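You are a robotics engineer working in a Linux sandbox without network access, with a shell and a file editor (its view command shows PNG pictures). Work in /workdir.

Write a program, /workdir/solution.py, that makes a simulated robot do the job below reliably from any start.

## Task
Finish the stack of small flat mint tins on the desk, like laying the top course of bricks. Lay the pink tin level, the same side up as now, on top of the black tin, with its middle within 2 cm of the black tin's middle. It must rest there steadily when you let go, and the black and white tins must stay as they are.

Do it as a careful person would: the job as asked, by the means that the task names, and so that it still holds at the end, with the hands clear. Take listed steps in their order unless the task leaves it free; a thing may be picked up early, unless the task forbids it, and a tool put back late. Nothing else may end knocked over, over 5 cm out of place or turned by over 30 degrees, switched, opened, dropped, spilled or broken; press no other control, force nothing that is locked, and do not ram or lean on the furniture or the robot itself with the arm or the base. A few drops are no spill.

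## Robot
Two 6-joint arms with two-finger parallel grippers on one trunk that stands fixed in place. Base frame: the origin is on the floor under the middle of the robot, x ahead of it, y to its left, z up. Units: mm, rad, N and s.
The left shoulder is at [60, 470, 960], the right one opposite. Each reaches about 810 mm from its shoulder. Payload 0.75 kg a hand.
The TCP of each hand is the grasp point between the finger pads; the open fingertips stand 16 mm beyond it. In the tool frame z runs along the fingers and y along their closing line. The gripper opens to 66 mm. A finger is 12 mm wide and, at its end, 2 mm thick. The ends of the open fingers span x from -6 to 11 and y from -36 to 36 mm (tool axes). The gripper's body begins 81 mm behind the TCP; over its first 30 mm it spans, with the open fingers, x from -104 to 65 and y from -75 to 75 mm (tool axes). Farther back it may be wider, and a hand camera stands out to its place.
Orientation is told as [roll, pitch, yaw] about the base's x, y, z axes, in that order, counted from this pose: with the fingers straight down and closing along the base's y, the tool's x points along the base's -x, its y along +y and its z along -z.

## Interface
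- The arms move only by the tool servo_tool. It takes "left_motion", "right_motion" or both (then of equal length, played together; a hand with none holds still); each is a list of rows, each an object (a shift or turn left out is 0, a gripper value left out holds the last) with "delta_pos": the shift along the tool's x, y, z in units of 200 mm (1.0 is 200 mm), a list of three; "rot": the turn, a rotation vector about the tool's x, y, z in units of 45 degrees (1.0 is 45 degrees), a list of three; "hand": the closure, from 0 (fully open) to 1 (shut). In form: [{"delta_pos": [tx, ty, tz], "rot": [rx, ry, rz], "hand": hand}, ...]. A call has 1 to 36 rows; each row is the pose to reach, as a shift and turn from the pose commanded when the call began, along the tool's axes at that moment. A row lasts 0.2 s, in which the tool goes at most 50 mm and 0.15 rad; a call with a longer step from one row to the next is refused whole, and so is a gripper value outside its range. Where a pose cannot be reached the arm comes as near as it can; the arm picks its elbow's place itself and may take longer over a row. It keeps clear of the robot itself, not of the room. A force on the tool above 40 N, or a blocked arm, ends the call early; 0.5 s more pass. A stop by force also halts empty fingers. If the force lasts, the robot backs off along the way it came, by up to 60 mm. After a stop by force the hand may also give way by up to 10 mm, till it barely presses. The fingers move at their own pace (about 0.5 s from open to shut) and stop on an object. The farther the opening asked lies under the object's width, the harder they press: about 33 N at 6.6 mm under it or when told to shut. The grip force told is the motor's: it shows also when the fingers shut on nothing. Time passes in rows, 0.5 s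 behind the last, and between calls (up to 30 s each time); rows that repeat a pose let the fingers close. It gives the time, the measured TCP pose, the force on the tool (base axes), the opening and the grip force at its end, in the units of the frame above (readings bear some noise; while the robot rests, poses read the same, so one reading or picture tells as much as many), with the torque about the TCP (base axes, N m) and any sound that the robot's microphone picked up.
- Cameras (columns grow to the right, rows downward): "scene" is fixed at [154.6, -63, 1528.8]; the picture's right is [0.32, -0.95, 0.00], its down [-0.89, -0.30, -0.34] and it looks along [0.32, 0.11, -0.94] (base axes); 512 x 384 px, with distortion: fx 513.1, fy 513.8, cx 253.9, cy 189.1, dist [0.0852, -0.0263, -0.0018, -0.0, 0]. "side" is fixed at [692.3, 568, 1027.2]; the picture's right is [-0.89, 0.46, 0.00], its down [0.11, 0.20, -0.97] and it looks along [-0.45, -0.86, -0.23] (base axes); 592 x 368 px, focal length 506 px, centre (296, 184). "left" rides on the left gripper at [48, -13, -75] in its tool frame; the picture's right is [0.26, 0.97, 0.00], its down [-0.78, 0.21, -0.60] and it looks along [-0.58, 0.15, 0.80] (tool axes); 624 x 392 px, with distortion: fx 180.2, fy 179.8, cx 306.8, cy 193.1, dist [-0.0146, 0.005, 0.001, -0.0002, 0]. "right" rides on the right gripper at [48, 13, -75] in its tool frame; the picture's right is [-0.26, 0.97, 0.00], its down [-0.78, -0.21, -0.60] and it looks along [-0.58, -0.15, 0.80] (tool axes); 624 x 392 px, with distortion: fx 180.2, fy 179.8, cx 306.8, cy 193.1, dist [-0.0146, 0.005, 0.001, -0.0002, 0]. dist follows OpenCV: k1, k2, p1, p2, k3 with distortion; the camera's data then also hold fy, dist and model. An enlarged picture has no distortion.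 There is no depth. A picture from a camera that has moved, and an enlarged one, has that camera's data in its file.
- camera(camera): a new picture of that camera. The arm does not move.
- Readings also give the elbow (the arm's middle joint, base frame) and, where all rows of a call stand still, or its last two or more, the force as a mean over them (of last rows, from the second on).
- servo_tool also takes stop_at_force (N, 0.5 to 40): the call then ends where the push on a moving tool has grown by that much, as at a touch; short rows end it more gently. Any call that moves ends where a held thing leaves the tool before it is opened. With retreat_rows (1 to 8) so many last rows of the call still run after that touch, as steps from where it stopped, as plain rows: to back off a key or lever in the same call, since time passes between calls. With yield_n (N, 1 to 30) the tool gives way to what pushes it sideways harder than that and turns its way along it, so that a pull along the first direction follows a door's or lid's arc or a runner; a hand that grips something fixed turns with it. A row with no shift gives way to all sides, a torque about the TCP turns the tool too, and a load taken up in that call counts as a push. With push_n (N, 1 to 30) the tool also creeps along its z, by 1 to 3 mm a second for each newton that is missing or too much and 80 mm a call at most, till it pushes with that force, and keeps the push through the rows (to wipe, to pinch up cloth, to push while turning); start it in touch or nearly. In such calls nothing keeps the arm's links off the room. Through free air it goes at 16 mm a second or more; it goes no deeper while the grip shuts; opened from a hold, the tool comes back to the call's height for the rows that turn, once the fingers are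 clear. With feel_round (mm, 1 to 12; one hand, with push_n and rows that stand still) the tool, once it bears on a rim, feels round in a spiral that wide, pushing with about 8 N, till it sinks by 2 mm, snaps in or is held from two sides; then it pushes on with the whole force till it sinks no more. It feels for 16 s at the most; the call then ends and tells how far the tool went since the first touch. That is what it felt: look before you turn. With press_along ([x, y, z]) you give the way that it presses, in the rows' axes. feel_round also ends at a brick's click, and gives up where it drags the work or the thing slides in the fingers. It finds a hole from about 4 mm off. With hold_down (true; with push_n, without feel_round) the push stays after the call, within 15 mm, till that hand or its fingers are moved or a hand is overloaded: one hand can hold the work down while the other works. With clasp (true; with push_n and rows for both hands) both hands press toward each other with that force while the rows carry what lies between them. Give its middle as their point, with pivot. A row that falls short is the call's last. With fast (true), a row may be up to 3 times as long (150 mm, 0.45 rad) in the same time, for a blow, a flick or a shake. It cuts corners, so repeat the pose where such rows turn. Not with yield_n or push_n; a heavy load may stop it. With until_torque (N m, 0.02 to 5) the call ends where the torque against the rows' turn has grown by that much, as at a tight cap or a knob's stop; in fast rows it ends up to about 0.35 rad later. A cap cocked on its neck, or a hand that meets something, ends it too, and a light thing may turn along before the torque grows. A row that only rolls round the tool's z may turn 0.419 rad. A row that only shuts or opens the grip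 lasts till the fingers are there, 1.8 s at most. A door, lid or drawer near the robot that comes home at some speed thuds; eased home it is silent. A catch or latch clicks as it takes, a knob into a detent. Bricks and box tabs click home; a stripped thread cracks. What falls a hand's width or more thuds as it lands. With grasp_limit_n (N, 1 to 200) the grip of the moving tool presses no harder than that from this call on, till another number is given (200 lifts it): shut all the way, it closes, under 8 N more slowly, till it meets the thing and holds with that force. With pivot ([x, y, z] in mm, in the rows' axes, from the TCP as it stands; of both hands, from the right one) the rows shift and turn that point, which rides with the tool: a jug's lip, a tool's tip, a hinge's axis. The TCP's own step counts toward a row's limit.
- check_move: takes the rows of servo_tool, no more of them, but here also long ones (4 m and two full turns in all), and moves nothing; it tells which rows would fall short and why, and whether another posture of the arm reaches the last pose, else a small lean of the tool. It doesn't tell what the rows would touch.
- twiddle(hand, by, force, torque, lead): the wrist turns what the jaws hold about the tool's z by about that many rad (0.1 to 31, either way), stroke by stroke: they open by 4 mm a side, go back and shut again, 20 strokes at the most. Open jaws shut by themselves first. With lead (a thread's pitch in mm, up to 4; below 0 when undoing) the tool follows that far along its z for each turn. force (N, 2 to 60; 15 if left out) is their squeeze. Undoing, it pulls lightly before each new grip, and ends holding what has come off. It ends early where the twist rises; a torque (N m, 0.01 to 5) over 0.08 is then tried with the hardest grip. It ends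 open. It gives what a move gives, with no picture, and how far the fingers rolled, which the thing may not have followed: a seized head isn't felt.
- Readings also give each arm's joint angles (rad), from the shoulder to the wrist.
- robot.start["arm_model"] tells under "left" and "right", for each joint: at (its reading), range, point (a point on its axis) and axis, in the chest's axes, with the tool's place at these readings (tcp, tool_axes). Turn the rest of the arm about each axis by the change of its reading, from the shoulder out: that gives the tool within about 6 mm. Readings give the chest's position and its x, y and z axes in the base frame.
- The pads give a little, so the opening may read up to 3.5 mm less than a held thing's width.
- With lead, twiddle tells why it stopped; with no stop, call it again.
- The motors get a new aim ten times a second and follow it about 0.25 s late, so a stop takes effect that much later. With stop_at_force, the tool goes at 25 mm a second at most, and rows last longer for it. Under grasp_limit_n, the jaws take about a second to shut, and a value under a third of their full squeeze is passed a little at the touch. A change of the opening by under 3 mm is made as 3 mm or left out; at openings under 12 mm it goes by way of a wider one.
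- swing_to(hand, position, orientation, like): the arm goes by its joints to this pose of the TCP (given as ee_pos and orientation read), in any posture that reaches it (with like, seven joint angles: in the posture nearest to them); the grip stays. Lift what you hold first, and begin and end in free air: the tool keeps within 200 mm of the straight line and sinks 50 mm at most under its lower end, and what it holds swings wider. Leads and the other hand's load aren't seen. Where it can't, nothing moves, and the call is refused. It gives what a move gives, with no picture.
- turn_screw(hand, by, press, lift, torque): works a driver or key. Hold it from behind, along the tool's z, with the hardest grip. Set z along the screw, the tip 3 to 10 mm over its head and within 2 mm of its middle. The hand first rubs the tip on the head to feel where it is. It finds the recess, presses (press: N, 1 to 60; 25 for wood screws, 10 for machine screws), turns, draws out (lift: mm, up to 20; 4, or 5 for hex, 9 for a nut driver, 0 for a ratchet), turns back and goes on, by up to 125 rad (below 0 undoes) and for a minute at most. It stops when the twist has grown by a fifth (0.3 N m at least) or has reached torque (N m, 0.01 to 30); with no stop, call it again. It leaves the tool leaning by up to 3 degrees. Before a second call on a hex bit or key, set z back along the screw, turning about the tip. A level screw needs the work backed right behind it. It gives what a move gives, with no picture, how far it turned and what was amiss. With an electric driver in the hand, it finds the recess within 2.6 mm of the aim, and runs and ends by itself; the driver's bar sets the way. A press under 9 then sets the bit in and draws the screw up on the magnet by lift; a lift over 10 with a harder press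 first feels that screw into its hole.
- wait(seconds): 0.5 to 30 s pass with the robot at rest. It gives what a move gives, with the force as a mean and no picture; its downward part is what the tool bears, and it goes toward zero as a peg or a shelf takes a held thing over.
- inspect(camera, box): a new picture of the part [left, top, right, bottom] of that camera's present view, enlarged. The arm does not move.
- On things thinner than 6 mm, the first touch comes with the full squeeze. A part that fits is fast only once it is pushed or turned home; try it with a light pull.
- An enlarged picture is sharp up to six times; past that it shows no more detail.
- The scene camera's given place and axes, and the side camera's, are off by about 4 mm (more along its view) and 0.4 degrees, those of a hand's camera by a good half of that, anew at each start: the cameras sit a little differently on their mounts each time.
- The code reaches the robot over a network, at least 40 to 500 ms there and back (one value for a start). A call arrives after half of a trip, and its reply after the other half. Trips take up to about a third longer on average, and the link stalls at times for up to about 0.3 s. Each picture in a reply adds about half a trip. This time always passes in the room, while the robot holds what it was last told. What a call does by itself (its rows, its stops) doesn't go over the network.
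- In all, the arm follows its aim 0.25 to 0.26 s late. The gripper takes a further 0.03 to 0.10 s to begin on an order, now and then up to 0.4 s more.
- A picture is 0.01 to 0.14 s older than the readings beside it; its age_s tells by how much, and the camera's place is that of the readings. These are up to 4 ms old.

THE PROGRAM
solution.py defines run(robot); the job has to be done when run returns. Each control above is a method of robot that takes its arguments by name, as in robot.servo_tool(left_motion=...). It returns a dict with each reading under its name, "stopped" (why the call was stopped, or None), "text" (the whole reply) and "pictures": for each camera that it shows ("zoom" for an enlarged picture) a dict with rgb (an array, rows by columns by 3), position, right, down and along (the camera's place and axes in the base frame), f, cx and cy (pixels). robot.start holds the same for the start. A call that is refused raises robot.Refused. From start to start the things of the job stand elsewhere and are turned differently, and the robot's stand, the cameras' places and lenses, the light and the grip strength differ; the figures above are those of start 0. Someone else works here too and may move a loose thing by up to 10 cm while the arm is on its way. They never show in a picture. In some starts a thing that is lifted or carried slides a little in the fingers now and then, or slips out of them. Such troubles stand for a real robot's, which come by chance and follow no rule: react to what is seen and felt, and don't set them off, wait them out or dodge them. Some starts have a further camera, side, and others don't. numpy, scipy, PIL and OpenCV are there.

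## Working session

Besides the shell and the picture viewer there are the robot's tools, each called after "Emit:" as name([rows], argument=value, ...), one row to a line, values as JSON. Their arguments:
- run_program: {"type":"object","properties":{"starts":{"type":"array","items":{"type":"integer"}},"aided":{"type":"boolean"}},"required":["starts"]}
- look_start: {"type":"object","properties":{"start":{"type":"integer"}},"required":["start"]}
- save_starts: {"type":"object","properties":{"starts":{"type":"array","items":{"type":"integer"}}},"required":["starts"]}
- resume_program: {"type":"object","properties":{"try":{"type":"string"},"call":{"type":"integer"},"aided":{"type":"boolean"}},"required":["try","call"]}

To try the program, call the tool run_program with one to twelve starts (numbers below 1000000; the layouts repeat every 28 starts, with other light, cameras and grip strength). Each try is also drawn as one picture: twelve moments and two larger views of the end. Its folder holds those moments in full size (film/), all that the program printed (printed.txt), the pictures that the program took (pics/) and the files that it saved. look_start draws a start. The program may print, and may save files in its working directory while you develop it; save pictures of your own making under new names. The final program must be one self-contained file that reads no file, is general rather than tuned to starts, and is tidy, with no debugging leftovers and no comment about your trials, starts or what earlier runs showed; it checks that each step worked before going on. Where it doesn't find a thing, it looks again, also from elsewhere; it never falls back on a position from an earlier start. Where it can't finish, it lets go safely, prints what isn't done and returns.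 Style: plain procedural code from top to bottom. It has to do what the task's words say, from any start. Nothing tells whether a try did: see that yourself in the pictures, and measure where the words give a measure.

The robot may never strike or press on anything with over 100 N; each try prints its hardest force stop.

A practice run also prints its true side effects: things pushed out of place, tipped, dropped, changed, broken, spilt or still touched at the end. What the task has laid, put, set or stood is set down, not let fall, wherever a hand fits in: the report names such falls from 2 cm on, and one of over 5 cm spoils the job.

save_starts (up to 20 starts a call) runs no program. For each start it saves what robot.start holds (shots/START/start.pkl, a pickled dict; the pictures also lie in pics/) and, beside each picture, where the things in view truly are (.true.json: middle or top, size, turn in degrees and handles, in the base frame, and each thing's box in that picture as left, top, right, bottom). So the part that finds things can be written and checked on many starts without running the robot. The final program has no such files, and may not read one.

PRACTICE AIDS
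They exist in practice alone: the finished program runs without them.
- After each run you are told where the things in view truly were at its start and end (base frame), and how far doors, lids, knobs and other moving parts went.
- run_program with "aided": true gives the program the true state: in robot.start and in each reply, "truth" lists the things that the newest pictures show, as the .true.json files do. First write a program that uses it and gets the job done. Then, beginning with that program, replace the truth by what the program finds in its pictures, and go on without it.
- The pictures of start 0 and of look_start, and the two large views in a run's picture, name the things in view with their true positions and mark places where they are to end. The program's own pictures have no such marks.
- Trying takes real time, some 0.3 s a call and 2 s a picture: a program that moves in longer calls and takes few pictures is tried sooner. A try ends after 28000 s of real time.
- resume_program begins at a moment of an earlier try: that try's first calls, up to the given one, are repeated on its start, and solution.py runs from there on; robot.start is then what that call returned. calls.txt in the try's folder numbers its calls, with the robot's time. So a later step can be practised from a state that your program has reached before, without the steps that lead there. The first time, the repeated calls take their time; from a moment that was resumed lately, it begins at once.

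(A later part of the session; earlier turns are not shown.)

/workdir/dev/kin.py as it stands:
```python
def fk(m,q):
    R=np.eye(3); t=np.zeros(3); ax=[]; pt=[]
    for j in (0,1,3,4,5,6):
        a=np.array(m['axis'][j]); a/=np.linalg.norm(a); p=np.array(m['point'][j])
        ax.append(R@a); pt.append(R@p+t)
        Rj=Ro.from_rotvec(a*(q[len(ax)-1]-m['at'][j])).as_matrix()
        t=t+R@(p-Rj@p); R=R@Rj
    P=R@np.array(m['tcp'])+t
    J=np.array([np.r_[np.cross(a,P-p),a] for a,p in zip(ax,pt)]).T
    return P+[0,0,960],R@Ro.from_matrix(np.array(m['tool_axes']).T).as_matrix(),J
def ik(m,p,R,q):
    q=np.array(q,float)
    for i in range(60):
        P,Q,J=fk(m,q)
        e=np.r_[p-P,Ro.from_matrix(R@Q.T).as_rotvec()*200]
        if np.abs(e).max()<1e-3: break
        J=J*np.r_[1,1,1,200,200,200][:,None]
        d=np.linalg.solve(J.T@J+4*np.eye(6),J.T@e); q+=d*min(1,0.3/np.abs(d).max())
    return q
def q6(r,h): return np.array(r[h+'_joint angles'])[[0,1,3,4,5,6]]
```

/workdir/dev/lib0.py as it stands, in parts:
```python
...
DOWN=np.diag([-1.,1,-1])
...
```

```bash
cd /workdir; cat > dev/a2.py <<'E'
exec(open('dev/lib0.py').read()); exec(open('dev/kin.py').read())
import glob
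for f in sorted(glob.glob('runs/004_start*/log.pkl')):
  L=pickle.load(open(f,'rb')); st=L[0][1]
  for h in ('left','right'):
    m=st['arm_model'][h]; last=st; D=[];E=[];Rr=[]
    for i,(tag,r) in enumerate(L):
        if r.get('h')!=h: continue
        q=q6(r,h); qc=ik(m,*r['cmd'],q); dq=q-q6(last,h); last=r
        if 'start7' in f and h=='right': print(tag.ljust(12),np.round(dq*1000).astype(int),np.round((qc-q)*1000).astype(int))
        if tag[0]=='[': D.append(dq);E.append(qc-q);Rr.append(q[2])
    D=np.array(D)*1000;E=np.array(E)*1000
    print(f[9:-8],h,round(np.mean(Rr),2),'  '.join('%5.1f..%5.1f(%4.1f)'%(a:=np.median(E[D[:,j]<-3.5,j]),b:=np.median(E[D[:,j]>3.5,j]),b-a) for j in range(6)))
E
python dev/a2.py 2>/dev/null; python - <<'E'
import pickle,glob,cv2,numpy as np
ims=[]
for f in sorted(glob.glob('/workdir/runs/004_start*/log.pkl')):
    L=pickle.load(open(f,'rb'))
    z=[r['pictures']['zoom']['rgb'] for t,r in L if 'zoom' in r.get('pictures',{})]
    ims.append(np.hstack([cv2.resize(z[i],(int(z[i].shape[1]*200/z[i].shape[0]),200),interpolation=cv2.INTER_AREA) for i in (0,1,2,4,5,7)]))
cv2.imwrite('/workdir/v/a.png',np.vstack(ims)[...,::-1])
E
```

```text
start13 left 1.52  -2.6..  2.1( 4.8)  -29.2.. 12.1(41.3)   -9.3..  5.3(14.6)    3.8.. 10.1( 6.2)   -9.3.. -1.9( 7.4)  -10.0.. -3.7( 6.4)
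start13 right 0.97  -2.1..  4.3( 6.4)  -44.8..  5.5(50.3)    8.3.. 23.3(14.9)   -1.7..  2.3( 4.0)  -28.6..-19.0( 9.6)   -3.4..  2.4( 5.8)
start18 left 1.84  -2.7..  5.4( 8.1)  -26.4.. 13.1(39.5)   -7.3..  6.2(13.5)    9.4.. 13.1( 3.7)  -17.5.. -9.3( 8.2)  -11.0..-10.1( 0.8)
start18 right 1.28  -3.9..  2.4( 6.3)  -31.3.. 11.1(42.4)   -0.3..  9.7(10.0)    1.7..  7.0( 5.4)  -19.5..-12.2( 7.3)   -9.0.. -1.5( 7.5)
start2 left 1.61  -5.2..  2.6( 7.8)  -25.9.. 12.8(38.7)  -13.9..  2.6(16.5)    2.2..  8.0( 5.8)  -14.1.. -5.1( 9.0)  -13.8.. -7.3( 6.4)
start2 right 0.98  -2.9..  2.7( 5.6)  -42.3..  0.3(42.5)    1.4.. 15.0(13.5)    0.3..  3.9( 3.6)  -24.6..-16.0( 8.6)   -9.9.. -2.9( 7.0)
start3 left 1.4  -3.4..  1.6( 5.0)  -34.2..  9.9(44.1)   -5.6..  8.9(14.5)   11.9.. 17.3( 5.3)  -18.0..-10.0( 7.9)  -17.7..-12.7( 5.0)
start3 right 1.27  -2.7..  2.5( 5.3)  -38.4..  8.1(46.5)   -5.3.. 12.6(17.9)    0.0..  2.8( 2.8)  -20.6..-12.1( 8.5)   -7.4.. -2.3( 5.1)
start4 left 1.47  -4.5..  2.2( 6.7)  -36.1..  6.8(42.8)   -3.4.. 13.8(17.2)    9.9.. 16.1( 6.2)  -16.6.. -8.2( 8.4)  -18.2..-10.6( 7.6)
start4 right 1.27  -3.1..  2.1( 5.2)  -40.4..  5.8(46.1)    0.1.. 11.9(11.9)    0.9..  4.0( 3.1)  -17.4..-10.4( 7.0)   -2.5..  2.2( 4.7)
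start5 left 0.83  -2.2..  1.3( 3.5)  -46.1.. -1.5(44.6)    2.5.. 15.3(12.8)    0.1..  7.2( 7.0)  -21.4..-10.4(11.0)   -8.7..  1.2( 9.9)
start5 right 0.97  -2.2..  3.8( 5.9)  -42.2..  5.6(47.8)   -2.6.. 13.8(16.4)   -1.2..  3.0( 4.2)  -18.4..-13.6( 4.7)   -9.1.. -0.5( 8.6)
start7 left 1.16  -3.7..  1.6( 5.4)  -33.5..  8.7(42.2)  -14.3.. 11.2(25.5)    3.2.. 10.2( 7.0)  -14.6.. -1.9(12.7)  -14.9.. -4.5(10.4)
move         [-367 -536  650    0 -110 -368] [ -9 -19  15   0 -12  -9]
move         [  210  1126 -1250   302   -81  1717] [ 5 -1 -2  0 -8  6]
move         [  10   66   38   10 -103  -19] [  3   3  10   4 -15  -3]
move         [  0  38  56  16 -90 -35] [ 1 12  0  4 -8 -3]
move         [  0  49   2   4 -41 -12] [ -1   8   4   8  -8 -10]
[0, 0, 12]   [ 0  0  0  0 16  5] [ -2 -12   1   4  -3  -7]
[0, 0, 12]   [ 0  0  0 -4 26  9] [ -2 -31  -2   3  -7  -7]
[0, 0, 12]   [  0 -14   0  -3  18   5] [ -2 -37  -4   3  -4  -4]
[0, 0, 12]   [  0 -14  -9  -4  28  10] [ -2 -42   0   3 -10  -6]
[0, 0, 12]   [  0 -17  -3  -3  21   6] [ -2 -44  -3   2  -8  -3]
[0, 0, 12]   [  0 -14 -11  -4  22  10] [ -2 -47   0   3  -6  -5]
[0, 0, -12]  [  0  -2   9   0 -21  -5] [ -2 -28   0   6  -9  -8]
[0, 0, -12]  [  0   0   0   2 -17  -7] [ -2 -10   7   8 -16 -10]
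[0, 0, -12]  [  0   4   0   3 -23  -7] [ -2   3  14   9 -16 -12]
[0, 0, -12]  [  0  19   4   6 -22  -9] [ -1   2  17   7 -18 -12]
[-8, 0, 0]   [  5   0  57   3 -28  -3] [  1 -27  18   8 -19 -11]
[-8, 0, 0]   [  9 -12  59   4 -32  -2] [  1 -42  13   8 -15 -11]
[-8, 0, 0]   [  7 -25  49   3 -26  -2] [  2 -42  15   9 -16 -11]
[8, 0, 0]    [ -2   0 -36   0  21   0] [ -4 -17   0   5 -10  -9]
[8, 0, 0]    [ -8   6 -51  -3  24   0] [-5  4 -3  4 -6 -7]
[8, 0, 0]    [ -7  26 -52  -4  28   0] [-6  7 -8  4 -5 -5]
rel          [   0  -53 -152  -30  239   86] [ -6 -48   9   4 -14 -10]
move         [ -250 -1225  1298  -279    20 -1777] [ -8 -23  18  -3  -8  -7]
start7 right 0.96  -5.1..  1.5( 6.5)  -42.3..  3.7(46.0)   -0.1.. 14.6(14.7)    3.2..  7.7( 4.5)  -15.7.. -6.2( 9.5)  -10.7.. -5.1( 5.7)
start9 left 1.56  -3.5..  1.1( 4.6)  -33.4..  6.7(40.1)   -3.5.. 12.4(15.9)    6.4.. 11.2( 4.8)  -14.7.. -5.4( 9.3)  -13.3.. -6.5( 6.7)
start9 right 1.28  -3.3..  1.2( 4.5)  -39.2..  5.0(44.2)   -2.7.. 15.6(18.4)   -1.2..  4.0( 5.2)  -20.1..-11.7( 8.4)   -6.2..  3.1( 9.3)
```

View /workdir/v/a.png

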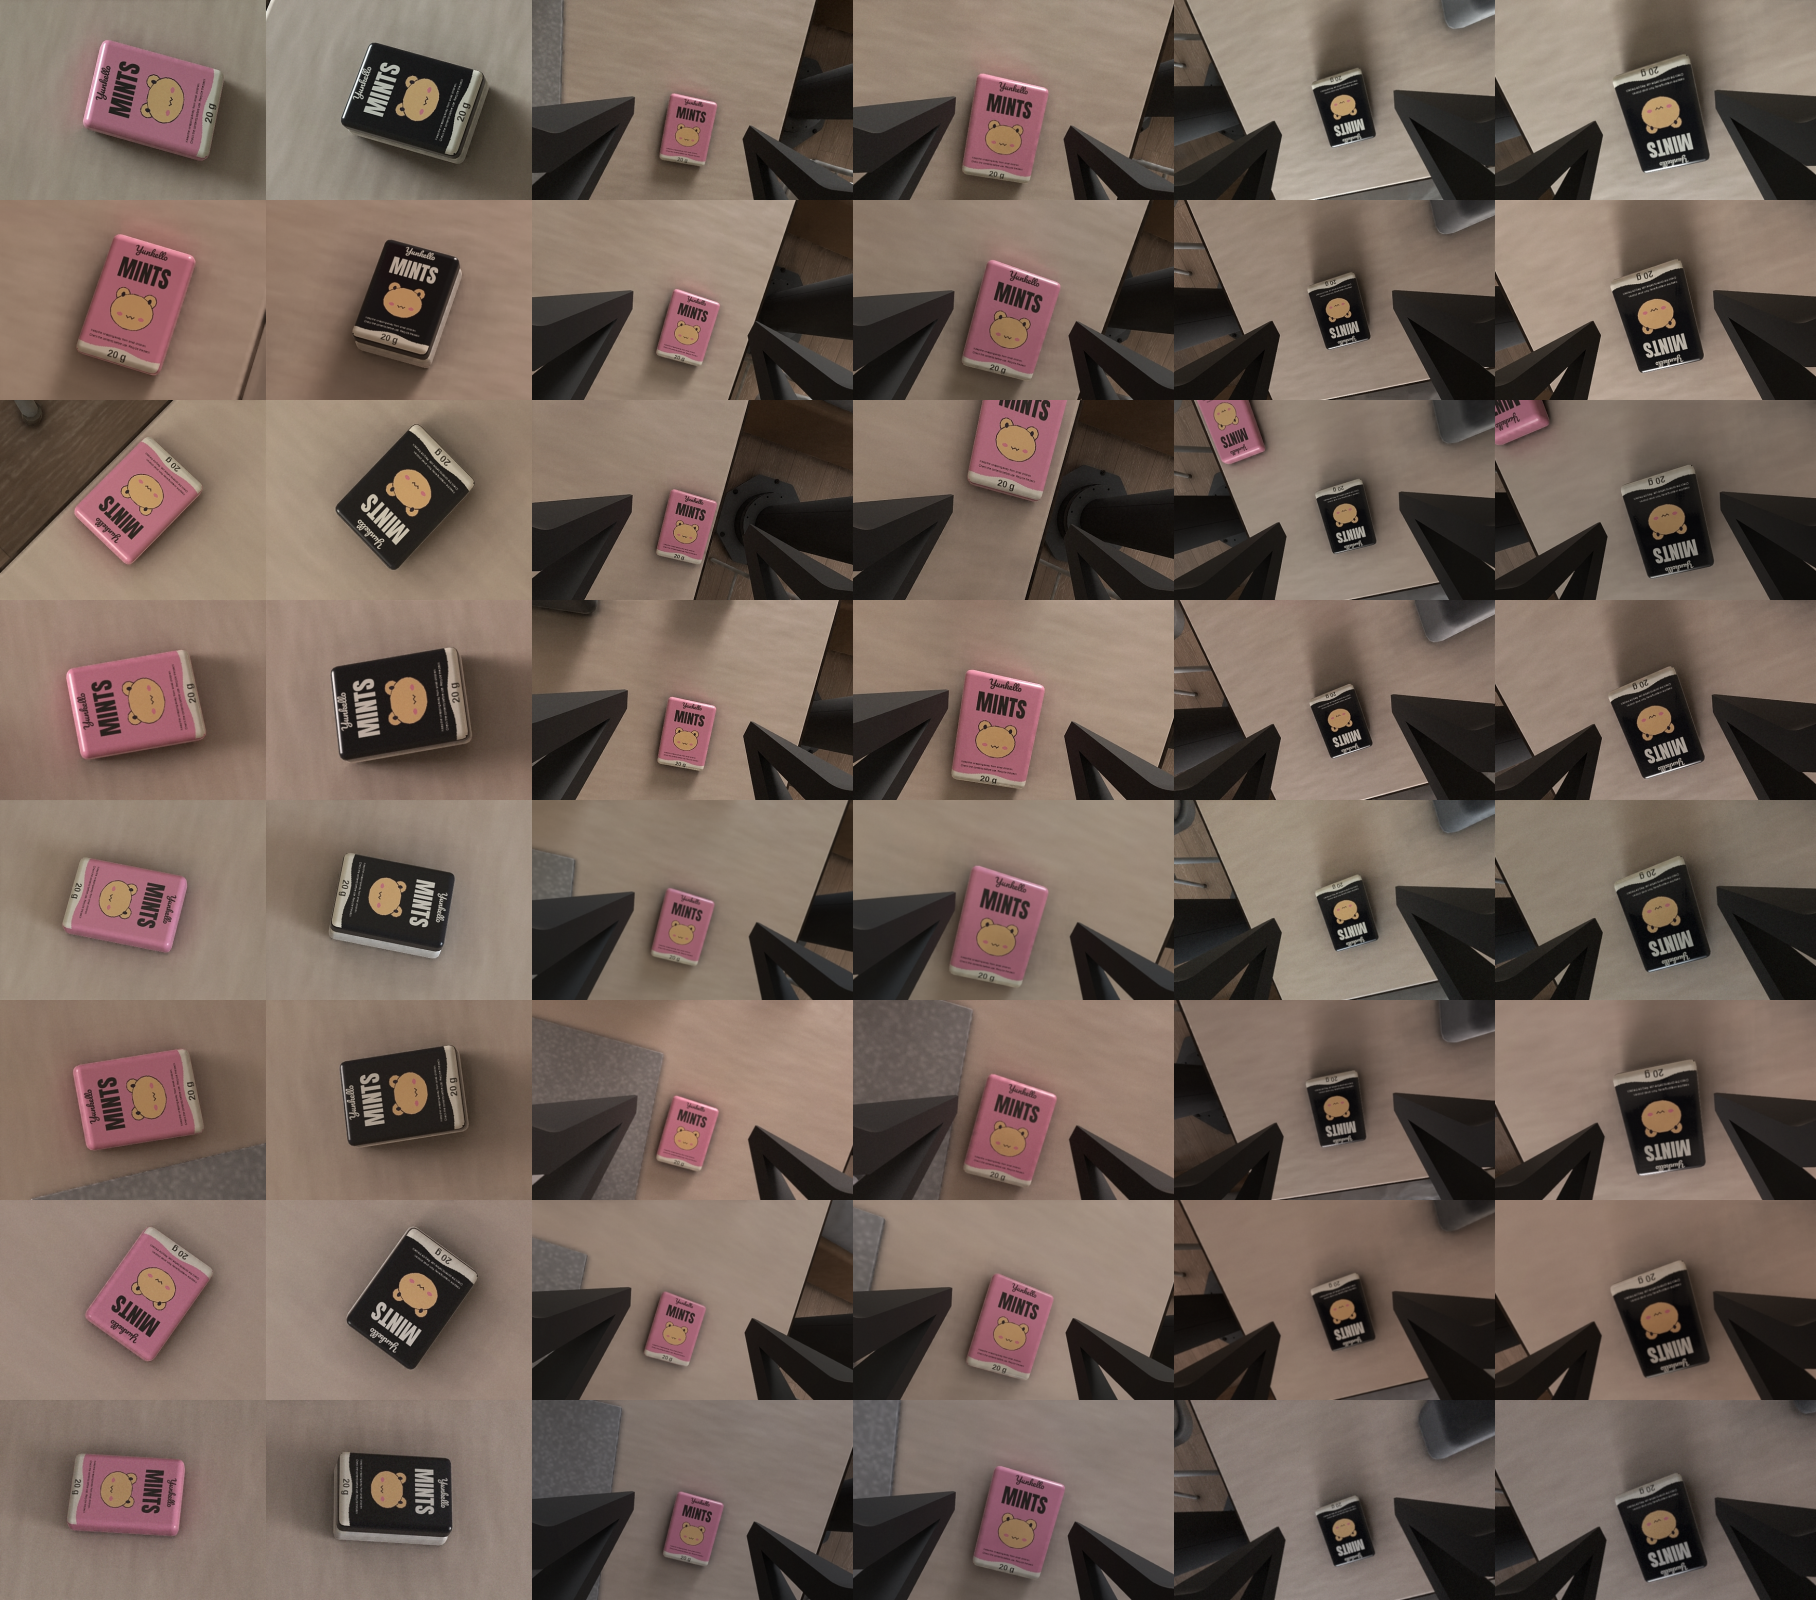

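```bash
cd /workdir; cat > dev/vis0.py <<'E'
from scipy.optimize import least_squares
def project(c,P):
    d=(np.asarray(P,float)-c['position'])@np.array([c['right'],c['down'],c['along']]).T
    z=np.maximum(d[...,2],1); x,y=d[...,0]/z,d[...,1]/z
    if 'dist' in c:
        k1,k2,p1,p2,k3=c['dist']; r2=x*x+y*y; k=1+r2*(k1+r2*(k2+r2*k3))
        x,y=x*k+2*p1*x*y+p2*(r2+2*x*x),y*k+p1*(r2+2*y*y)+2*p2*x*y
    return np.stack([c['cx']+c['f']*x,c['cy']+c.get('fy',c['f'])*y],-1)
def grid(w,h,res):
    xs=(np.arange(int(w*res))+.5)/res-w/2; ys=h/2-(np.arange(int(h*res))+.5)/res
    X,Y=np.meshgrid(xs,ys); return np.stack([X,Y,0*X],-1)
from scipy.ndimage import map_coordinates
def sample(img,uv):
    return np.stack([map_coordinates(img[...,k].astype(np.float32),[uv[...,1],uv[...,0]],order=1,mode='nearest') for k in range(3)],-1)
def rect(c,p,R,G): return sample(c['rgb'],project(c,p+G@R.T))
def fit_hi(c,p,R,T,G,dof,sig=(6,3,1.2)):
    res=1/(G[0,1,0]-G[0,0,0])
    for s in sig:
        B=cv2.GaussianBlur(T,(0,0),s).reshape(-1,T.shape[2])
        B=np.c_[B,np.ones(len(B)),G.reshape(-1,3)[:,:2]]
        Q,_=np.linalg.qr(B)
        def f(x):
            y=np.zeros(6); y[dof]=x
            I=cv2.GaussianBlur(rect(c,p+y[:3],Ro.from_rotvec(y[3:]/50).as_matrix()@R,G),(0,0),s).reshape(-1,3).astype(float)
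            I=I-I.mean(0); return ((I-Q@(Q.T@I))/I.std()).ravel()[::7]
        x=np.zeros(len(dof))
        for it in range(8):
            r=f(x); J=np.array([(f(x+0.05*e)-r)/0.05 for e in np.eye(len(dof))]).T
            d=-np.linalg.lstsq(J,r,rcond=None)[0]; x+=d*min(1,3/np.abs(d).max())
            if np.abs(d).max()<0.01: break
        y=np.zeros(6); y[dof]=x; p=p+y[:3]; R=Ro.from_rotvec(y[3:]/50).as_matrix()@R
    return p,R,f(x*0).std()
E
cat > dev/t1.py <<'E'
exec(open('dev/lib0.py').read()); exec(open('dev/vis0.py').read())
import glob
R180=np.diag([-1.,-1,1]); G=grid(80,100,4); rows=[]; data={'pink':[],'black':[]}
for f in sorted(glob.glob('runs/004_start*/log.pkl')):
    L=pickle.load(open(f,'rb')); D=dict(L)
    tins=[np.array(t['centre']) for t in D['scene']['truth'] if t['name']=='mint tin']
    for n,c in zip(('pink','black'),tins):
        data[n].append((D['scene '+n]['pictures']['zoom'],c+[0,0,7]))
out={}
Gi=grid(42,62,4)
c,p=data['pink'][4]
I=rect(c,p,R180,G); m=((I[...,0]-I[...,1])>45).astype(np.uint8); ys,xs=np.nonzero(m)
p=p+R180@np.array([(xs.min()+xs.max()+1)/8-40,50-ys.min()/4-35,0]); T0=rect(c,p,R180,Gi)
for n in ('pink','black'):
    T=T0
    for it in range(2):
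        acc=[];dz=[]
        for k,(c,p0) in enumerate(data[n]):
            if n=='pink':
                I=rect(c,p0,R180,G); M=cv2.matchTemplate(I,T,cv2.TM_CCOEFF_NORMED); _,_,_,(u,v)=cv2.minMaxLoc(M)
                p=p0+R180@np.array([(u+84)/4-40,50-(v+124)/4,0]); out[k]=p-p0
            else: p=p0+out[k]
            p,R,s=fit_hi(c,p,R180,T,Gi,[0,1,2,5])
            if it: print(n,p-p0,np.degrees(Ro.from_matrix(R@R180).as_rotvec()),round(s,3))
            acc.append(rect(c,p,R,G))
        A=np.mean(acc,0).astype(np.float32); T=A[76:-76,76:-76].copy()
    out[n]=A
pickle.dump(out,open('dev/templ.pkl','wb'))
im=cv2.resize(np.hstack([out['pink'],out['black']])[...,::-1]*1.4,None,fx=2.5,fy=2.5)
for o in (0,800): cv2.rectangle(im,(o+150,150),(o+650,850),(0,255,0),1)
cv2.imwrite('v/a.png',im)
E
time python dev/t1.py
```

```text
pink [-6.28  7.05  7.17] [0.   0.   0.11] 0.068
pink [-5.46 -2.4   3.64] [ 0.    0.   -0.53] 0.051
pink [ -2.53   4.21 -10.31] [ 0.    0.   -0.46] 0.061
pink [-2.14 -1.63  0.47] [ 0.    0.   -0.55] 0.062
pink [-5.1   3.67 -0.75] [0.   0.   0.01] 0.048
pink [-5.08 -0.17  0.85] [ 0.    0.   -0.42] 0.038
pink [-0.06  5.05  7.49] [0.   0.   0.05] 0.075
pink [0.55 3.03 3.92] [ 0.    0.   -0.47] 0.056
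black [-5.83  5.65 -1.52] [0.   0.   0.12] 0.111
black [-5.73 -3.77 -0.37] [ 0.    0.   -0.62] 0.054
black [ -3.2    4.14 -12.73] [ 0.   0.  -0.5] 0.04
black [-3.33 -1.86 -2.28] [ 0.    0.   -0.56] 0.044
black [-2.45  3.69 -4.81] [ 0.    0.   -0.01] 0.04
black [-5.79 -0.06 -1.78] [ 0.    0.   -0.44] 0.027
black [1.65 5.12 1.95] [0.   0.   0.01] 0.04
black [ 1.6   2.77 -0.87] [ 0.    0.   -0.47] 0.051[ WARN:0@15.071] global loadsave.cpp:1063 imwrite_ Unsupported depth image for selected encoder is fallbacked to CV_8U.

real	0m15.247s
user	0m24.544s
sys	0m0.167s
```

View /workdir/v/a.png

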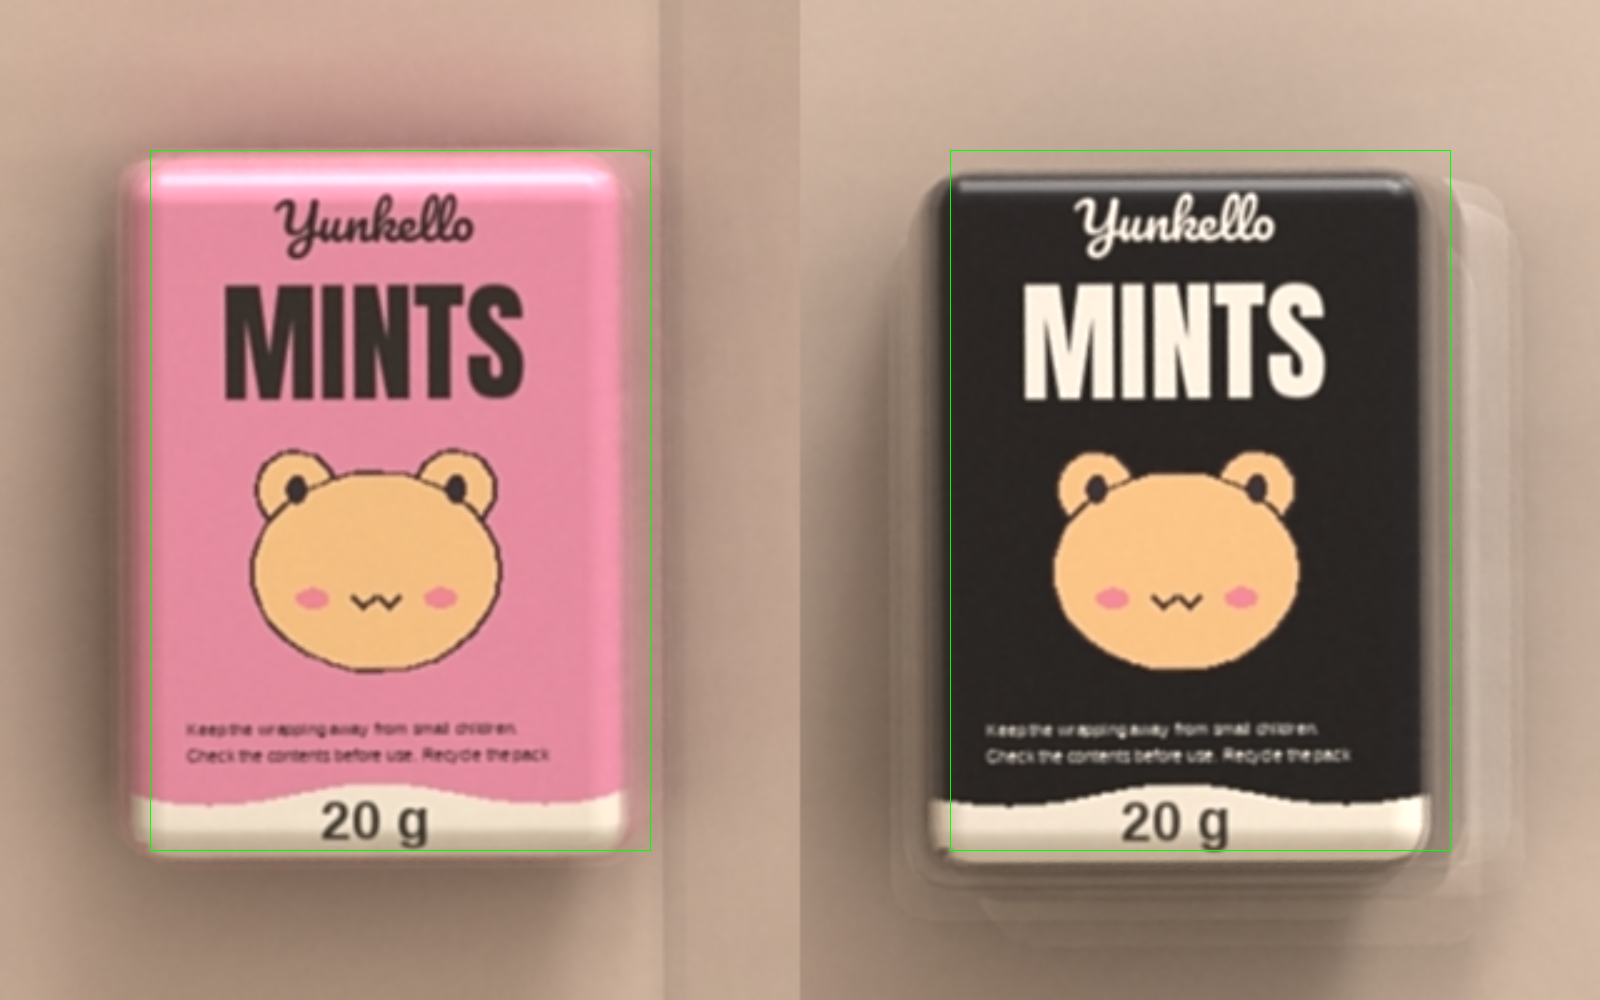

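```bash
cd /workdir; cat > dev/t2.py <<'E'
exec(open('dev/lib0.py').read()); exec(open('dev/vis0.py').read())
import glob
R180=np.diag([-1.,-1,1]); G=grid(80,100,4); Gi=grid(42,62,4); GG=grid(160,180,2)
out=pickle.load(open('dev/templ.pkl','rb'))
def resamp(A,ox,oy,s=1,rot=0):
    P=G@Ro.from_euler('z',rot).as_matrix().T*s+[ox,oy,0]
    return sample(A,np.stack([(P[...,0]+40)*4-.5,(50-P[...,1])*4-.5],-1))
data={'pink':[],'black':[]}
for f in sorted(glob.glob('runs/004_start*/log.pkl')):
    L=pickle.load(open(f,'rb')); D=dict(L)
    tins=dict(zip(('pink','black'),[np.array(t['centre']) for t in D['scene']['truth'] if t['name']=='mint tin']))
    for t,r in L:
        if t in('left pink','right black') and not ('start2/' in f and t=='left pink'):
            n=t.split()[1]; data[n].append((r['pictures']['zoom'],tins[n]+[0,0,7],f))
res={}
for n in ('pink','black'):
    A=resamp(out[n],-2.4,-1.6); T=A[76:-76,76:-76].copy(); obs=[]; acc=[]; poses=[]
    for c,p0,f in data[n]:
        I=rect(c,p0,R180,GG); M=cv2.matchTemplate(I,cv2.resize(T,None,fx=.5,fy=.5,interpolation=cv2.INTER_AREA),cv2.TM_CCOEFF_NORMED); _,_,_,(u,v)=cv2.minMaxLoc(M)
        p=p0+R180@np.array([(u+42)/2-80,90-(v+62)/2,0])
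        p,R,s=fit_hi(c,p,R180,T,Gi,[0,1,2,5],(10,5)); p,R,s=fit_hi(c,p,R,T,Gi,list(range(6)),(3,1.2))
        print(f[9:-8],n,p-p0,np.degrees(Ro.from_matrix(R@R180).as_rotvec()),round(s,3))
        I=rect(c,p,R,G); acc.append(I); cam=R.T@(c['position']-p); poses.append((c,p,R,p0,f))
        ch=(I[...,0]+I[...,2]-2*I[...,1]) if n=='pink' else -I.sum(-1)
        def edge(prof,lo,hi):
            g=np.abs(np.gradient(prof))[lo:hi]; k=np.argmax(g[2:-2])+2; w=g[k-2:k+3]; return lo+k+(w*np.arange(-2,3)).sum()/w.sum()
        for y in (-18,18):
            v=int((50-y)*4); prof=ch[v-30:v+30].mean(0)
            obs.append((0,-1,(edge(prof,48,72)+.5)/4-40,y,cam)); obs.append((0,1,(edge(prof,248,272)+.5)/4-40,y,cam))
        obs.append((1,1,50-(edge(ch[:,120:200].mean(1),48,70)+.5)/4,0,cam))
        if n=='pink': obs.append((1,-1,50-(edge(I.sum(-1)[:,np.r_[90:130,190:230]].mean(1),332,352)+.5)/4,0,cam))
    def rs(x,r=3.0):
        ox,oy,s,rot=x; e=[]
        for ax,sg,val,other,cam in obs:
            o=(ox,oy)[ax]; a=sg*(val-o+(rot*other if ax==0 else 0))/s; ca=sg*(cam[ax]-o)/s; cz=cam[2]/s
            nrm=np.array([cz,a-ca]); nrm/=np.linalg.norm(nrm); half=(25,35)[ax]
            e.append(max((np.array([half-r,z])-[a,0])@nrm+r for z in (-r,-14+r)))
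        return np.array(e)
    o=least_squares(rs,[0,0,1,0],loss='soft_l1',f_scale=.1); print(n,[round(float(v),4) for v in o.x],np.median(np.abs(o.fun)),np.median(o.fun.reshape(len(acc),-1),0))
    res[n]=(A,o.x,poses)
pickle.dump(res,open('dev/templ2.pkl','wb'))
E
time python dev/t2.py
```

```text
start13 pink [-2.91  1.02 -4.08] [-0.09  1.89  1.66] 0.106
start13 pink [-2.04  0.93 -4.06] [0.01 1.68 1.61] 0.083
start13 pink [-1.39  0.89 -3.99] [0.01 1.6  1.61] 0.073
start18 pink [-2.03 -3.08  1.92] [-0.08  0.49 -3.89] 0.072
start18 pink [-2.22 -4.06  2.46] [-0.38  0.35 -3.94] 0.049
start18 pink [-2.34 -4.89  2.51] [-0.5   0.46 -3.99] 0.067
start3 pink [-1.72  2.53  2.42] [-0.51  3.38  1.7 ] 0.083
start3 pink [0.81 2.68 2.31] [-0.48  3.24  1.78] 0.064
start3 pink [2.59 2.82 2.35] [-0.4   3.18  1.85] 0.076
start4 pink [ 2.42 -0.3   2.98] [-1.12 -0.03 -2.92] 0.157
start4 pink [2.58 0.5  3.01] [-1.17 -0.28 -2.77] 0.126
start4 pink [2.61 1.29 3.27] [-1.27 -0.47 -2.71] 0.123
start5 pink [-3.76  4.08 -3.06] [ 1.9   1.86 -3.94] 0.158
start5 pink [-3.62  2.3  -2.76] [ 1.58  1.74 -4.05] 0.125
start5 pink [-3.22  1.42 -2.69] [ 1.48  1.66 -4.09] 0.103
start7 pink [  3.04   2.74 -12.08] [ 6.08 -4.37 -5.42] 0.105
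start7 pink [ -0.56   0.26 -12.  ] [ 5.92 -4.36 -5.73] 0.089
start7 pink [ -4.35  -2.98 -12.2 ] [ 5.76 -4.38 -6.14] 0.077
start9 pink [-9.45 -2.27 -1.39] [ 0.82  4.02 -1.62] 0.103
start9 pink [-7.12 -4.04 -1.28] [ 0.4   4.06 -1.69] 0.076
start9 pink [-5.68 -5.35 -1.05] [ 0.06  4.03 -1.71] 0.072
pink [-0.0603, 0.0586, 0.9912, 0.0045] 0.06537695343976768 [ 0.03  0.03  0.04  0.04 -0.08 -0.03]
start13 black [2.57 3.2  1.51] [ 0.53 -0.83  1.84] 0.135
start13 black [2.18 2.57 1.75] [ 0.89 -1.14  1.73] 0.103
start13 black [1.09 1.82 1.84] [ 0.92 -1.34  1.69] 0.084
start18 black [-0.21  1.47 -1.23] [-0.94 -1.45  1.96] 0.076
start18 black [-1.47  2.29 -1.03] [-0.89 -1.56  2.08] 0.062
start18 black [-2.37  2.65 -1.18] [-0.84 -1.59  2.15] 0.061
start2 black [ 5.01 -4.55 -2.2 ] [-1.92 -0.99  1.94] 0.098
start2 black [ 3.73 -3.78 -1.96] [-1.66 -1.05  2.05] 0.081
start2 black [ 3.2  -2.89 -1.78] [-1.68 -1.14  2.14] 0.081
start3 black [-0.55 -6.51 -4.75] [-2.86 -1.34  6.44] 0.082
start3 black [-2.84 -3.14 -4.34] [-2.61 -1.46  6.74] 0.067
start3 black [-4.24 -1.9  -4.24] [-2.55 -1.46  6.86] 0.067
start4 black [ 4.89 -1.47 -3.81] [-3.91 -2.58  4.74] 0.139
start4 black [ 1.68  1.01 -3.71] [-3.44 -2.91  5.07] 0.114
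start4 black [-0.55  2.67 -3.3 ] [-3.15 -3.07  5.26] 0.1
start5 black [-3.19  5.29  4.61] [ 4.19  2.52 -3.49] 0.179
start5 black [-0.79  1.66  4.63] [ 4.09  2.12 -3.92] 0.154
start5 black [ 0.46 -0.57  4.65] [ 4.15  2.07 -4.19] 0.16
start7 black [0.92 0.36 0.88] [-0.67  0.19  4.06] 0.229
start7 black [ 0.41 -0.08  1.07] [ 0.04 -0.3   3.96] 0.187
start7 black [-0.1  -0.43  1.17] [ 0.36 -0.46  3.9 ] 0.165
start9 black [  0.54 -15.15 -10.52] [-6.87  0.71  4.78] 0.223
start9 black [ -1.81 -10.74 -10.09] [-5.9   0.13  5.27] 0.174
start9 black [-3.31 -7.9  -9.81] [-5.18  0.09  5.49] 0.145
black [-0.0215, -0.3774, 0.9846, 0.0073] 0.06128602031188435 [ 0.01 -0.01 -0.01 -0.03  0.01]
real	0m25.518s
user	0m47.877s
sys	0m0.228s
```

```bash
cd /workdir; cat > dev/f1.py <<'E'
exec(open('dev/lib0.py').read()); exec(open('dev/vis0.py').read())
import glob
def toolcam(c,st,h):
    R=Ro.from_euler('xyz',st[h+'_orientation']).as_matrix()@DOWN; c=dict(c)
    c['position']=R.T@(c['position']-st[h+'_ee_pos'])
    for k in ('right','down','along'): c[k]=R.T@c[k]
    return c
X,Z=np.meshgrid(np.arange(-25,40,1/7),np.arange(-60,25,1/7)); ims=[]
for h in ('left','right'):
    row=[]
    for s in (-1,1):
        acc=[]
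        for k in range(0,40):
            st=pickle.load(open(f'shots/{k}/start.pkl','rb')); c=toolcam(st['pictures'][h],st,h)
            uv=project(c,np.stack([X,0*X+33*s,Z],-1)).astype(np.float32)
            acc.append(cv2.remap(c['rgb'],uv,None,1))
        im=np.clip((np.median(acc,0)/255)**.6*300,0,255).astype(np.uint8)[...,::-1].copy()
        for x in range(-20,40,10): cv2.line(im,((x+25)*7,0),((x+25)*7,700),(0,255,0) if x else (0,0,255),1)
        for z in (-50,-40,-30,-20,-10,0,10,16): cv2.line(im,(0,(z+60)*7),(700,(z+60)*7),(0,255,0) if z else (0,0,255),1)
        row.append(im)
    ims+=row
cv2.imwrite('v/a.png',np.hstack(ims))
E
python dev/f1.py
```

```text
(no output)
```

View /workdir/v/a.png

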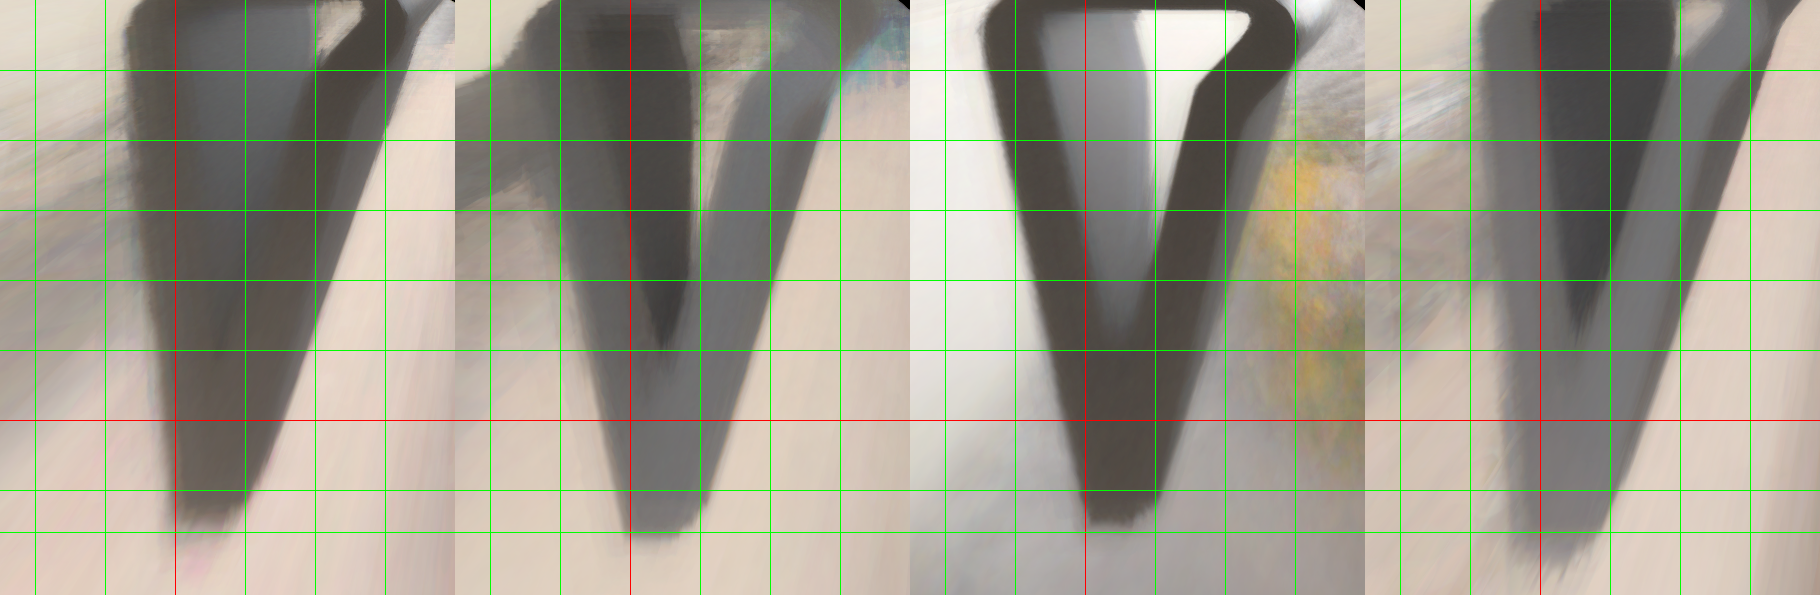

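```bash
cd /workdir; cat > dev/f2.py <<'E'
exec(open('dev/lib0.py').read()); exec(open('dev/vis0.py').read())
import glob
exec(open('dev/f1.py').read().split('import glob')[1].split('X,Z')[0])
pics=[]
for f in sorted(glob.glob('runs/00[34]_start*/log.pkl')):
    L=pickle.load(open(f,'rb')); last=None; seen=set()
    for t,r in L:
        if 'left_ee_pos' in r: last=r
        if t=='start': continue
        for k,c in r.get('pictures',{}).items():
            h=k if k in('left','right') else t.split()[0] if t in('left pink','right black') else None
            if h is None: continue
            key=(h,k,round(last[h+'_finger_gap']))
            if key in seen or last[h+'_finger_gap']<20: continue
            seen.add(key); pics.append(((f,h),toolcam(c,last,h),last[h+'_finger_gap']))
for k in range(19,40):
    st=pickle.load(open(f'shots/{k}/start.pkl','rb'))
    for h in('left','right'): pics.append(((k,h),toolcam(st['pictures'][h],st,h),66.))
keys=list(dict.fromkeys(p[0] for p in pics)); print(len(pics),len(keys))
def segs(g): return np.array([[[g[0],0,14],[g[1],g[2],-40]],[[1,0,g[3]],[6,0,g[3]]],[[g[4],g[5],10],[g[6],g[7],-30]]])
N=(24,6,24)
def pts(g,gap):
    P=[];T=[]
    for s in(-1,1):
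        for (a,b),n in zip(segs(g),N):
            t=np.linspace(0,1,n)[:,None]; P.append((a+(b-a)*t+[0,gap/2,0])*[1,s,1]); T.append(np.tile((b-a)/np.linalg.norm(b-a)*[1,s,1],(n,1)))
    return np.vstack(P),np.vstack(T)
OUT=np.vstack([np.tile(o,(n,1)) for o,n in zip(([-1,0,0],[0,0,1],[1,0,0]),N)]*2)
def cam(c,x):
    c=dict(c); c['position']=c['position']+x[:3]; R=Ro.from_rotvec(x[3:]).as_matrix()
    for k in('right','down','along'): c[k]=R@c[k]
    return c
def measure(c,g,gap,w):
    P,T=pts(g,gap); uv=project(c,P); t=project(c,P+T*.1)-uv; n=np.c_[-t[:,1],t[:,0]]; n/=np.linalg.norm(n,axis=1)[:,None]
    n*=np.sign(((project(c,P+OUT*.1)-uv)*n).sum(1))[:,None]
    s=np.arange(-w,w+.1,.25)*c['f']/180; Q=uv[:,None]+s[None,:,None]*n[:,None]
    G=cv2.GaussianBlur(c['rgb'].astype(np.float32).mean(2),(0,0),.8)
    pr=map_coordinates(G,[Q[...,1],Q[...,0]],order=3,mode='nearest'); d=np.gradient(pr,axis=1)
    k=np.argmax(d/(pr+20),1); 
    k=np.array([max(0,a-4)+np.argmax(dd[max(0,a-4):a+5]) for a,dd in zip(k,d)])
    H,W=G.shape; ok=(d[np.arange(len(k)),k]>1.5)&(uv>8).all(1)&(uv<[W-8,H-8]).all(1)
    return Q[np.arange(len(k)),k],n,ok
g=np.array([-1,-14,2,16,10,3.5,19,17.]); X={k:np.zeros(6) for k in keys}
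SIG=np.array([3,3,3,.004,.004,.004])
for w in (10,5,2.5,2):
    M=[measure(cam(c,X[k]),g,gap,w) for k,c,gap in pics]
    def rk(k,x,g):
        return np.concatenate([(((project(cam(c,x),pts(g,gap)[0])-q)*n).sum(1)*180/c['f'])[ok] for (kk,c,gap),(q,n,ok) in zip(pics,M) if kk==k])
    for it in range(5):
        n=8+6*len(keys); Hm=np.zeros((n,n)); b=np.zeros(n); allr=[]
        for i,k in enumerate(keys):
            v=np.r_[g,X[k]]; r=rk(k,X[k],g); allr.append(r); st=np.r_[[.01]*11,[1e-4]*3]
            J=np.array([(rk(k,(v+s*e)[8:],(v+s*e)[:8])-r)/s for s,e in zip(st,np.eye(14))]).T
            W=1/(1+(r/(w/6))**2)/.5**2; idx=np.r_[:8,8+6*i:14+6*i]
            Hm[np.ix_(idx,idx)]+=J.T@(W[:,None]*J)+np.diag(np.r_[[1e-4]*8,1/SIG**2]); b[idx]+=J.T@(W*r)+np.r_[[0]*8,X[k]/SIG**2]
        d=-np.linalg.solve(Hm,b); g+=d[:8]
        for i,k in enumerate(keys): X[k]+=d[8+6*i:14+6*i]
    print(w,g,np.median(np.abs(np.concatenate(allr))))
A=np.array(list(X.values())); print(A[:17,:3].T); print(A.mean(0),A.std(0),np.degrees(A[:,3:].std(0)),np.abs(A).max(0))
for h in('left','right'): print(h,np.mean([X[k] for k in keys if k[1]==h],0),np.mean([c['position'] for k,c,_ in pics if k[1]==h],0),np.std([c['position'] for k,c,_ in pics if k[1]==h],0))
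Rz=np.array([np.where(ok,((project(cam(c,X[k]),pts(g,gap)[0])-q)*n).sum(1)*180/c['f'],np.nan) for (k,c,gap),(q,n,ok) in zip(pics,M)]); print(np.nanmedian(Rz,0))
pickle.dump(X,open('dev/camoff.pkl','wb'))
E
time python dev/f2.py
```

```text
78 59
10 [  0.41 -18.78   5.18  16.08  10.09   9.44  19.17  23.33] 0.17569881665040754
5 [ -0.73 -20.06   5.28  14.86   9.72   5.7   18.25  21.33] 0.10809974829680824
2.5 [ -0.89 -20.3    5.32  15.12   9.93   4.88  18.26  21.19] 0.04640690213029354
2 [ -0.91 -20.33   5.33  15.23  10.01   4.76  18.3   21.18] 0.019339048493990846
[[-1.7   3.96 -0.06 -1.1  -0.45  2.05  1.05 -0.76  1.66 -0.43 -1.87  1.36  1.7  -1.07  0.5   0.37  4.04]
 [ 0.51 -0.    0.41 -0.25  1.06  1.25 -2.01  2.42  1.56 -0.78 -0.69 -1.51  0.39  1.41  1.01 -0.21  0.5 ]
 [ 0.4  -4.11 -0.57 -0.18 -0.15 -2.91 -0.11  0.42 -0.83  1.48  0.32 -1.13 -1.73 -1.41  0.27 -1.05 -1.16]]
[ 0.01  0.26 -0.53 -0.   -0.   -0.  ] [1.83 1.29 2.72 0.   0.   0.  ] [0.13 0.13 0.27] [4.39 3.08 9.12 0.01 0.01 0.02]
left [-0.43  0.06 -0.45 -0.    0.   -0.  ] [ 48.12 -12.37 -73.7 ] [0.18 0.18 0.24]
right [ 0.45  0.46 -0.62 -0.   -0.   -0.  ] [ 47.91  12.52 -74.87] [0.15 0.16 0.15]
[ 0.01  0.01  0.01  0.01  0.    0.    0.01  0.    0.    0.    0.    0.    0.    0.   -0.   -0.01 -0.    0.    0.    0.    0.   -0.    0.    0.   -0.   -0.    0.   -0.   -0.01 -0.01  0.01  0.   -0.
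  0.    0.    0.    0.01  0.   -0.    0.01  0.    0.01  0.01  0.01  0.01  0.01  0.    0.01  0.01  0.    0.01 -0.    0.01  0.    0.   -0.   -0.    0.   -0.    0.    0.    0.    0.    0.    0.    0.01
  0.01  0.    0.01  0.01 -0.   -0.    0.    0.   -0.01  0.    0.01  0.01 -0.01 -0.01 -0.01 -0.01 -0.   -0.    0.01  0.    0.    0.    0.    0.   -0.   -0.    0.01 -0.   -0.   -0.   -0.01 -0.01 -0.01
 -0.01 -0.01 -0.01 -0.01 -0.01 -0.01 -0.01 -0.   -0.01]
real	0m6.221s
user	0m6.343s
sys	0m0.068s
```

```bash
cd /workdir; cat > dev/f3.py <<'E'
exec(open('dev/lib0.py').read()); exec(open('dev/vis0.py').read())
exec(open('dev/f1.py').read().split('import glob')[1].split('X,Z')[0])
cs=[]
for k in range(40):
    st=pickle.load(open(f'shots/{k}/start.pkl','rb'))
    for h in('left','right'):
        c=toolcam(st['pictures']['side'],st,h); d=c['position']-[0,0,-100]; uv=project(c,np.array([[0,0,-170],[0,0,16]]))
        if (uv>5).all() and (uv<[590,360]).all(): cs.append((abs(d[1])/np.linalg.norm(d),k,h,c))
cs.sort(key=lambda t:-t[0])
X,Z=np.meshgrid(np.arange(-160,100,.5),np.arange(-200,40,.5)); ims=[]
for a,k,h,c in cs[:3]:
    print(a,k,h,c['position'])
    im=cv2.remap(c['rgb'],project(c,np.stack([X,0*X,Z],-1)).astype(np.float32),None,1)
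    im=np.clip((im/255)**.6*300,0,255).astype(np.uint8)[...,::-1].copy()
    for x in range(-160,100,20): cv2.line(im,((x+160)*2,0),((x+160)*2,700),(0,255,0) if x else (0,0,255),1)
    for z in range(-200,40,20): cv2.line(im,(0,(z+200)*2),(700,(z+200)*2),(0,255,0) if z else (0,0,255),1)
    ims.append(im)
cv2.imwrite('v/a.png',np.hstack(ims))
E
python dev/f3.py
cat > dev/t3.py <<'E'
exec(open('dev/lib0.py').read()); exec(open('dev/vis0.py').read())
res=pickle.load(open('dev/templ2.pkl','rb'))
def resamp(A,G,ox,oy,s,rot):
    P=G@Ro.from_euler('z',rot).as_matrix().T*s+[ox,oy,0]
    return sample(A,np.stack([(P[...,0]+40)*4-.5,(50-P[...,1])*4-.5],-1))
G=grid(44,64,4)
B=resamp(res['black'][0],G,-0.04,0.0,0.989,0.006)
red=B[...,0]; lo=np.percentile(red,20); hi=np.percentile(red,93)
cov=cv2.resize(np.clip((red-lo)/(hi-lo),0,1),(44,32),interpolation=cv2.INTER_AREA)
SH=' .:-=+*#%@'
txt='\n'.join('    "'+''.join(SH[int(round(v*9))] for v in row)+'",' for row in cov)
print(txt); open('dev/lid.txt','w').write(txt+'\n')
E
python dev/t3.py
```

```text
0.9869610387009309 30 left [ -187.32 -1190.37  -150.97]
0.978907216841656 27 right [172.08 873.83 -39.6 ]
0.9780071916702077 13 left [  109.52 -1172.89  -324.88]
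    "            -#.+-.....*+...*#*-.            ",
    "            .+=#+*+#*+##*#+#*+**.           ",
    "             =+= ... ..... . ...            ",
    "                                            ",
    "      .###- +##+:#*.*#-=#=*####.=*#*:       ",
    "      .@@@*.@@@#-@%:@@#*@+-#@%-=@%+@%.      ",
    "      .@%%%=@%@#-@%:@@@#@+ +@# .%@#-        ",
    "      .@%+@%@+@#-@%:@@%@@+ +@# .:=%@*       ",
    "      .@%-@@%-@#-@%:@@+@@+ +@# =@#-@@.      ",
    "      .@%.#@+-@#-@%:%@:%@+ +@# .#@@%+       ",
    "       .. ..  .. .. .. ..   ..    .         ",
    "                                            ",
    "            .::.            .::.            ",
    "          :#@@%@*. ........*@@%@#:          ",
    "          #@%::#%%%@@@@@@@%%#-.#@%.         ",
    "          =%**#@@@@@@@@@@@@@@%*##=          ",
    "          :#@@@@@@@@@@@@@@@@@@@@#:          ",
    "         .#@@@@@@@@@@@@@@@@@@@@@@%.         ",
    "         -@@@@@@@@@@@@@@@@@@@@@@@@=         ",
    "         :@@@@@@@@@@@@@@@@@@@@@@@@-         ",
    "          +@@@@@@@@%*##*%@@@@@@@@*          ",
    "           =%@@@@@@@@@@@@@@@@@@%=           ",
    "            .-*%@@@@@@@@@@@@@#-.            ",
    "               .:=+*###***=-.               ",
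    "                                            ",
    "                                            ",
    "   .::.::...::...:.:..::..:.:...:.:.        ",
    "   .............:.....................      ",
    "   ..:...:....:.:.::::..:..:::......::..    ",
    "               .::------=-::.               ",
    "+===--===++*#%%@%**%**@@%%%@@@%#*++====-===+",
    "%@@@@@@@@@@@@@@@%++**+#@=#-%@@@@@@@@@@@@@@@@",
```

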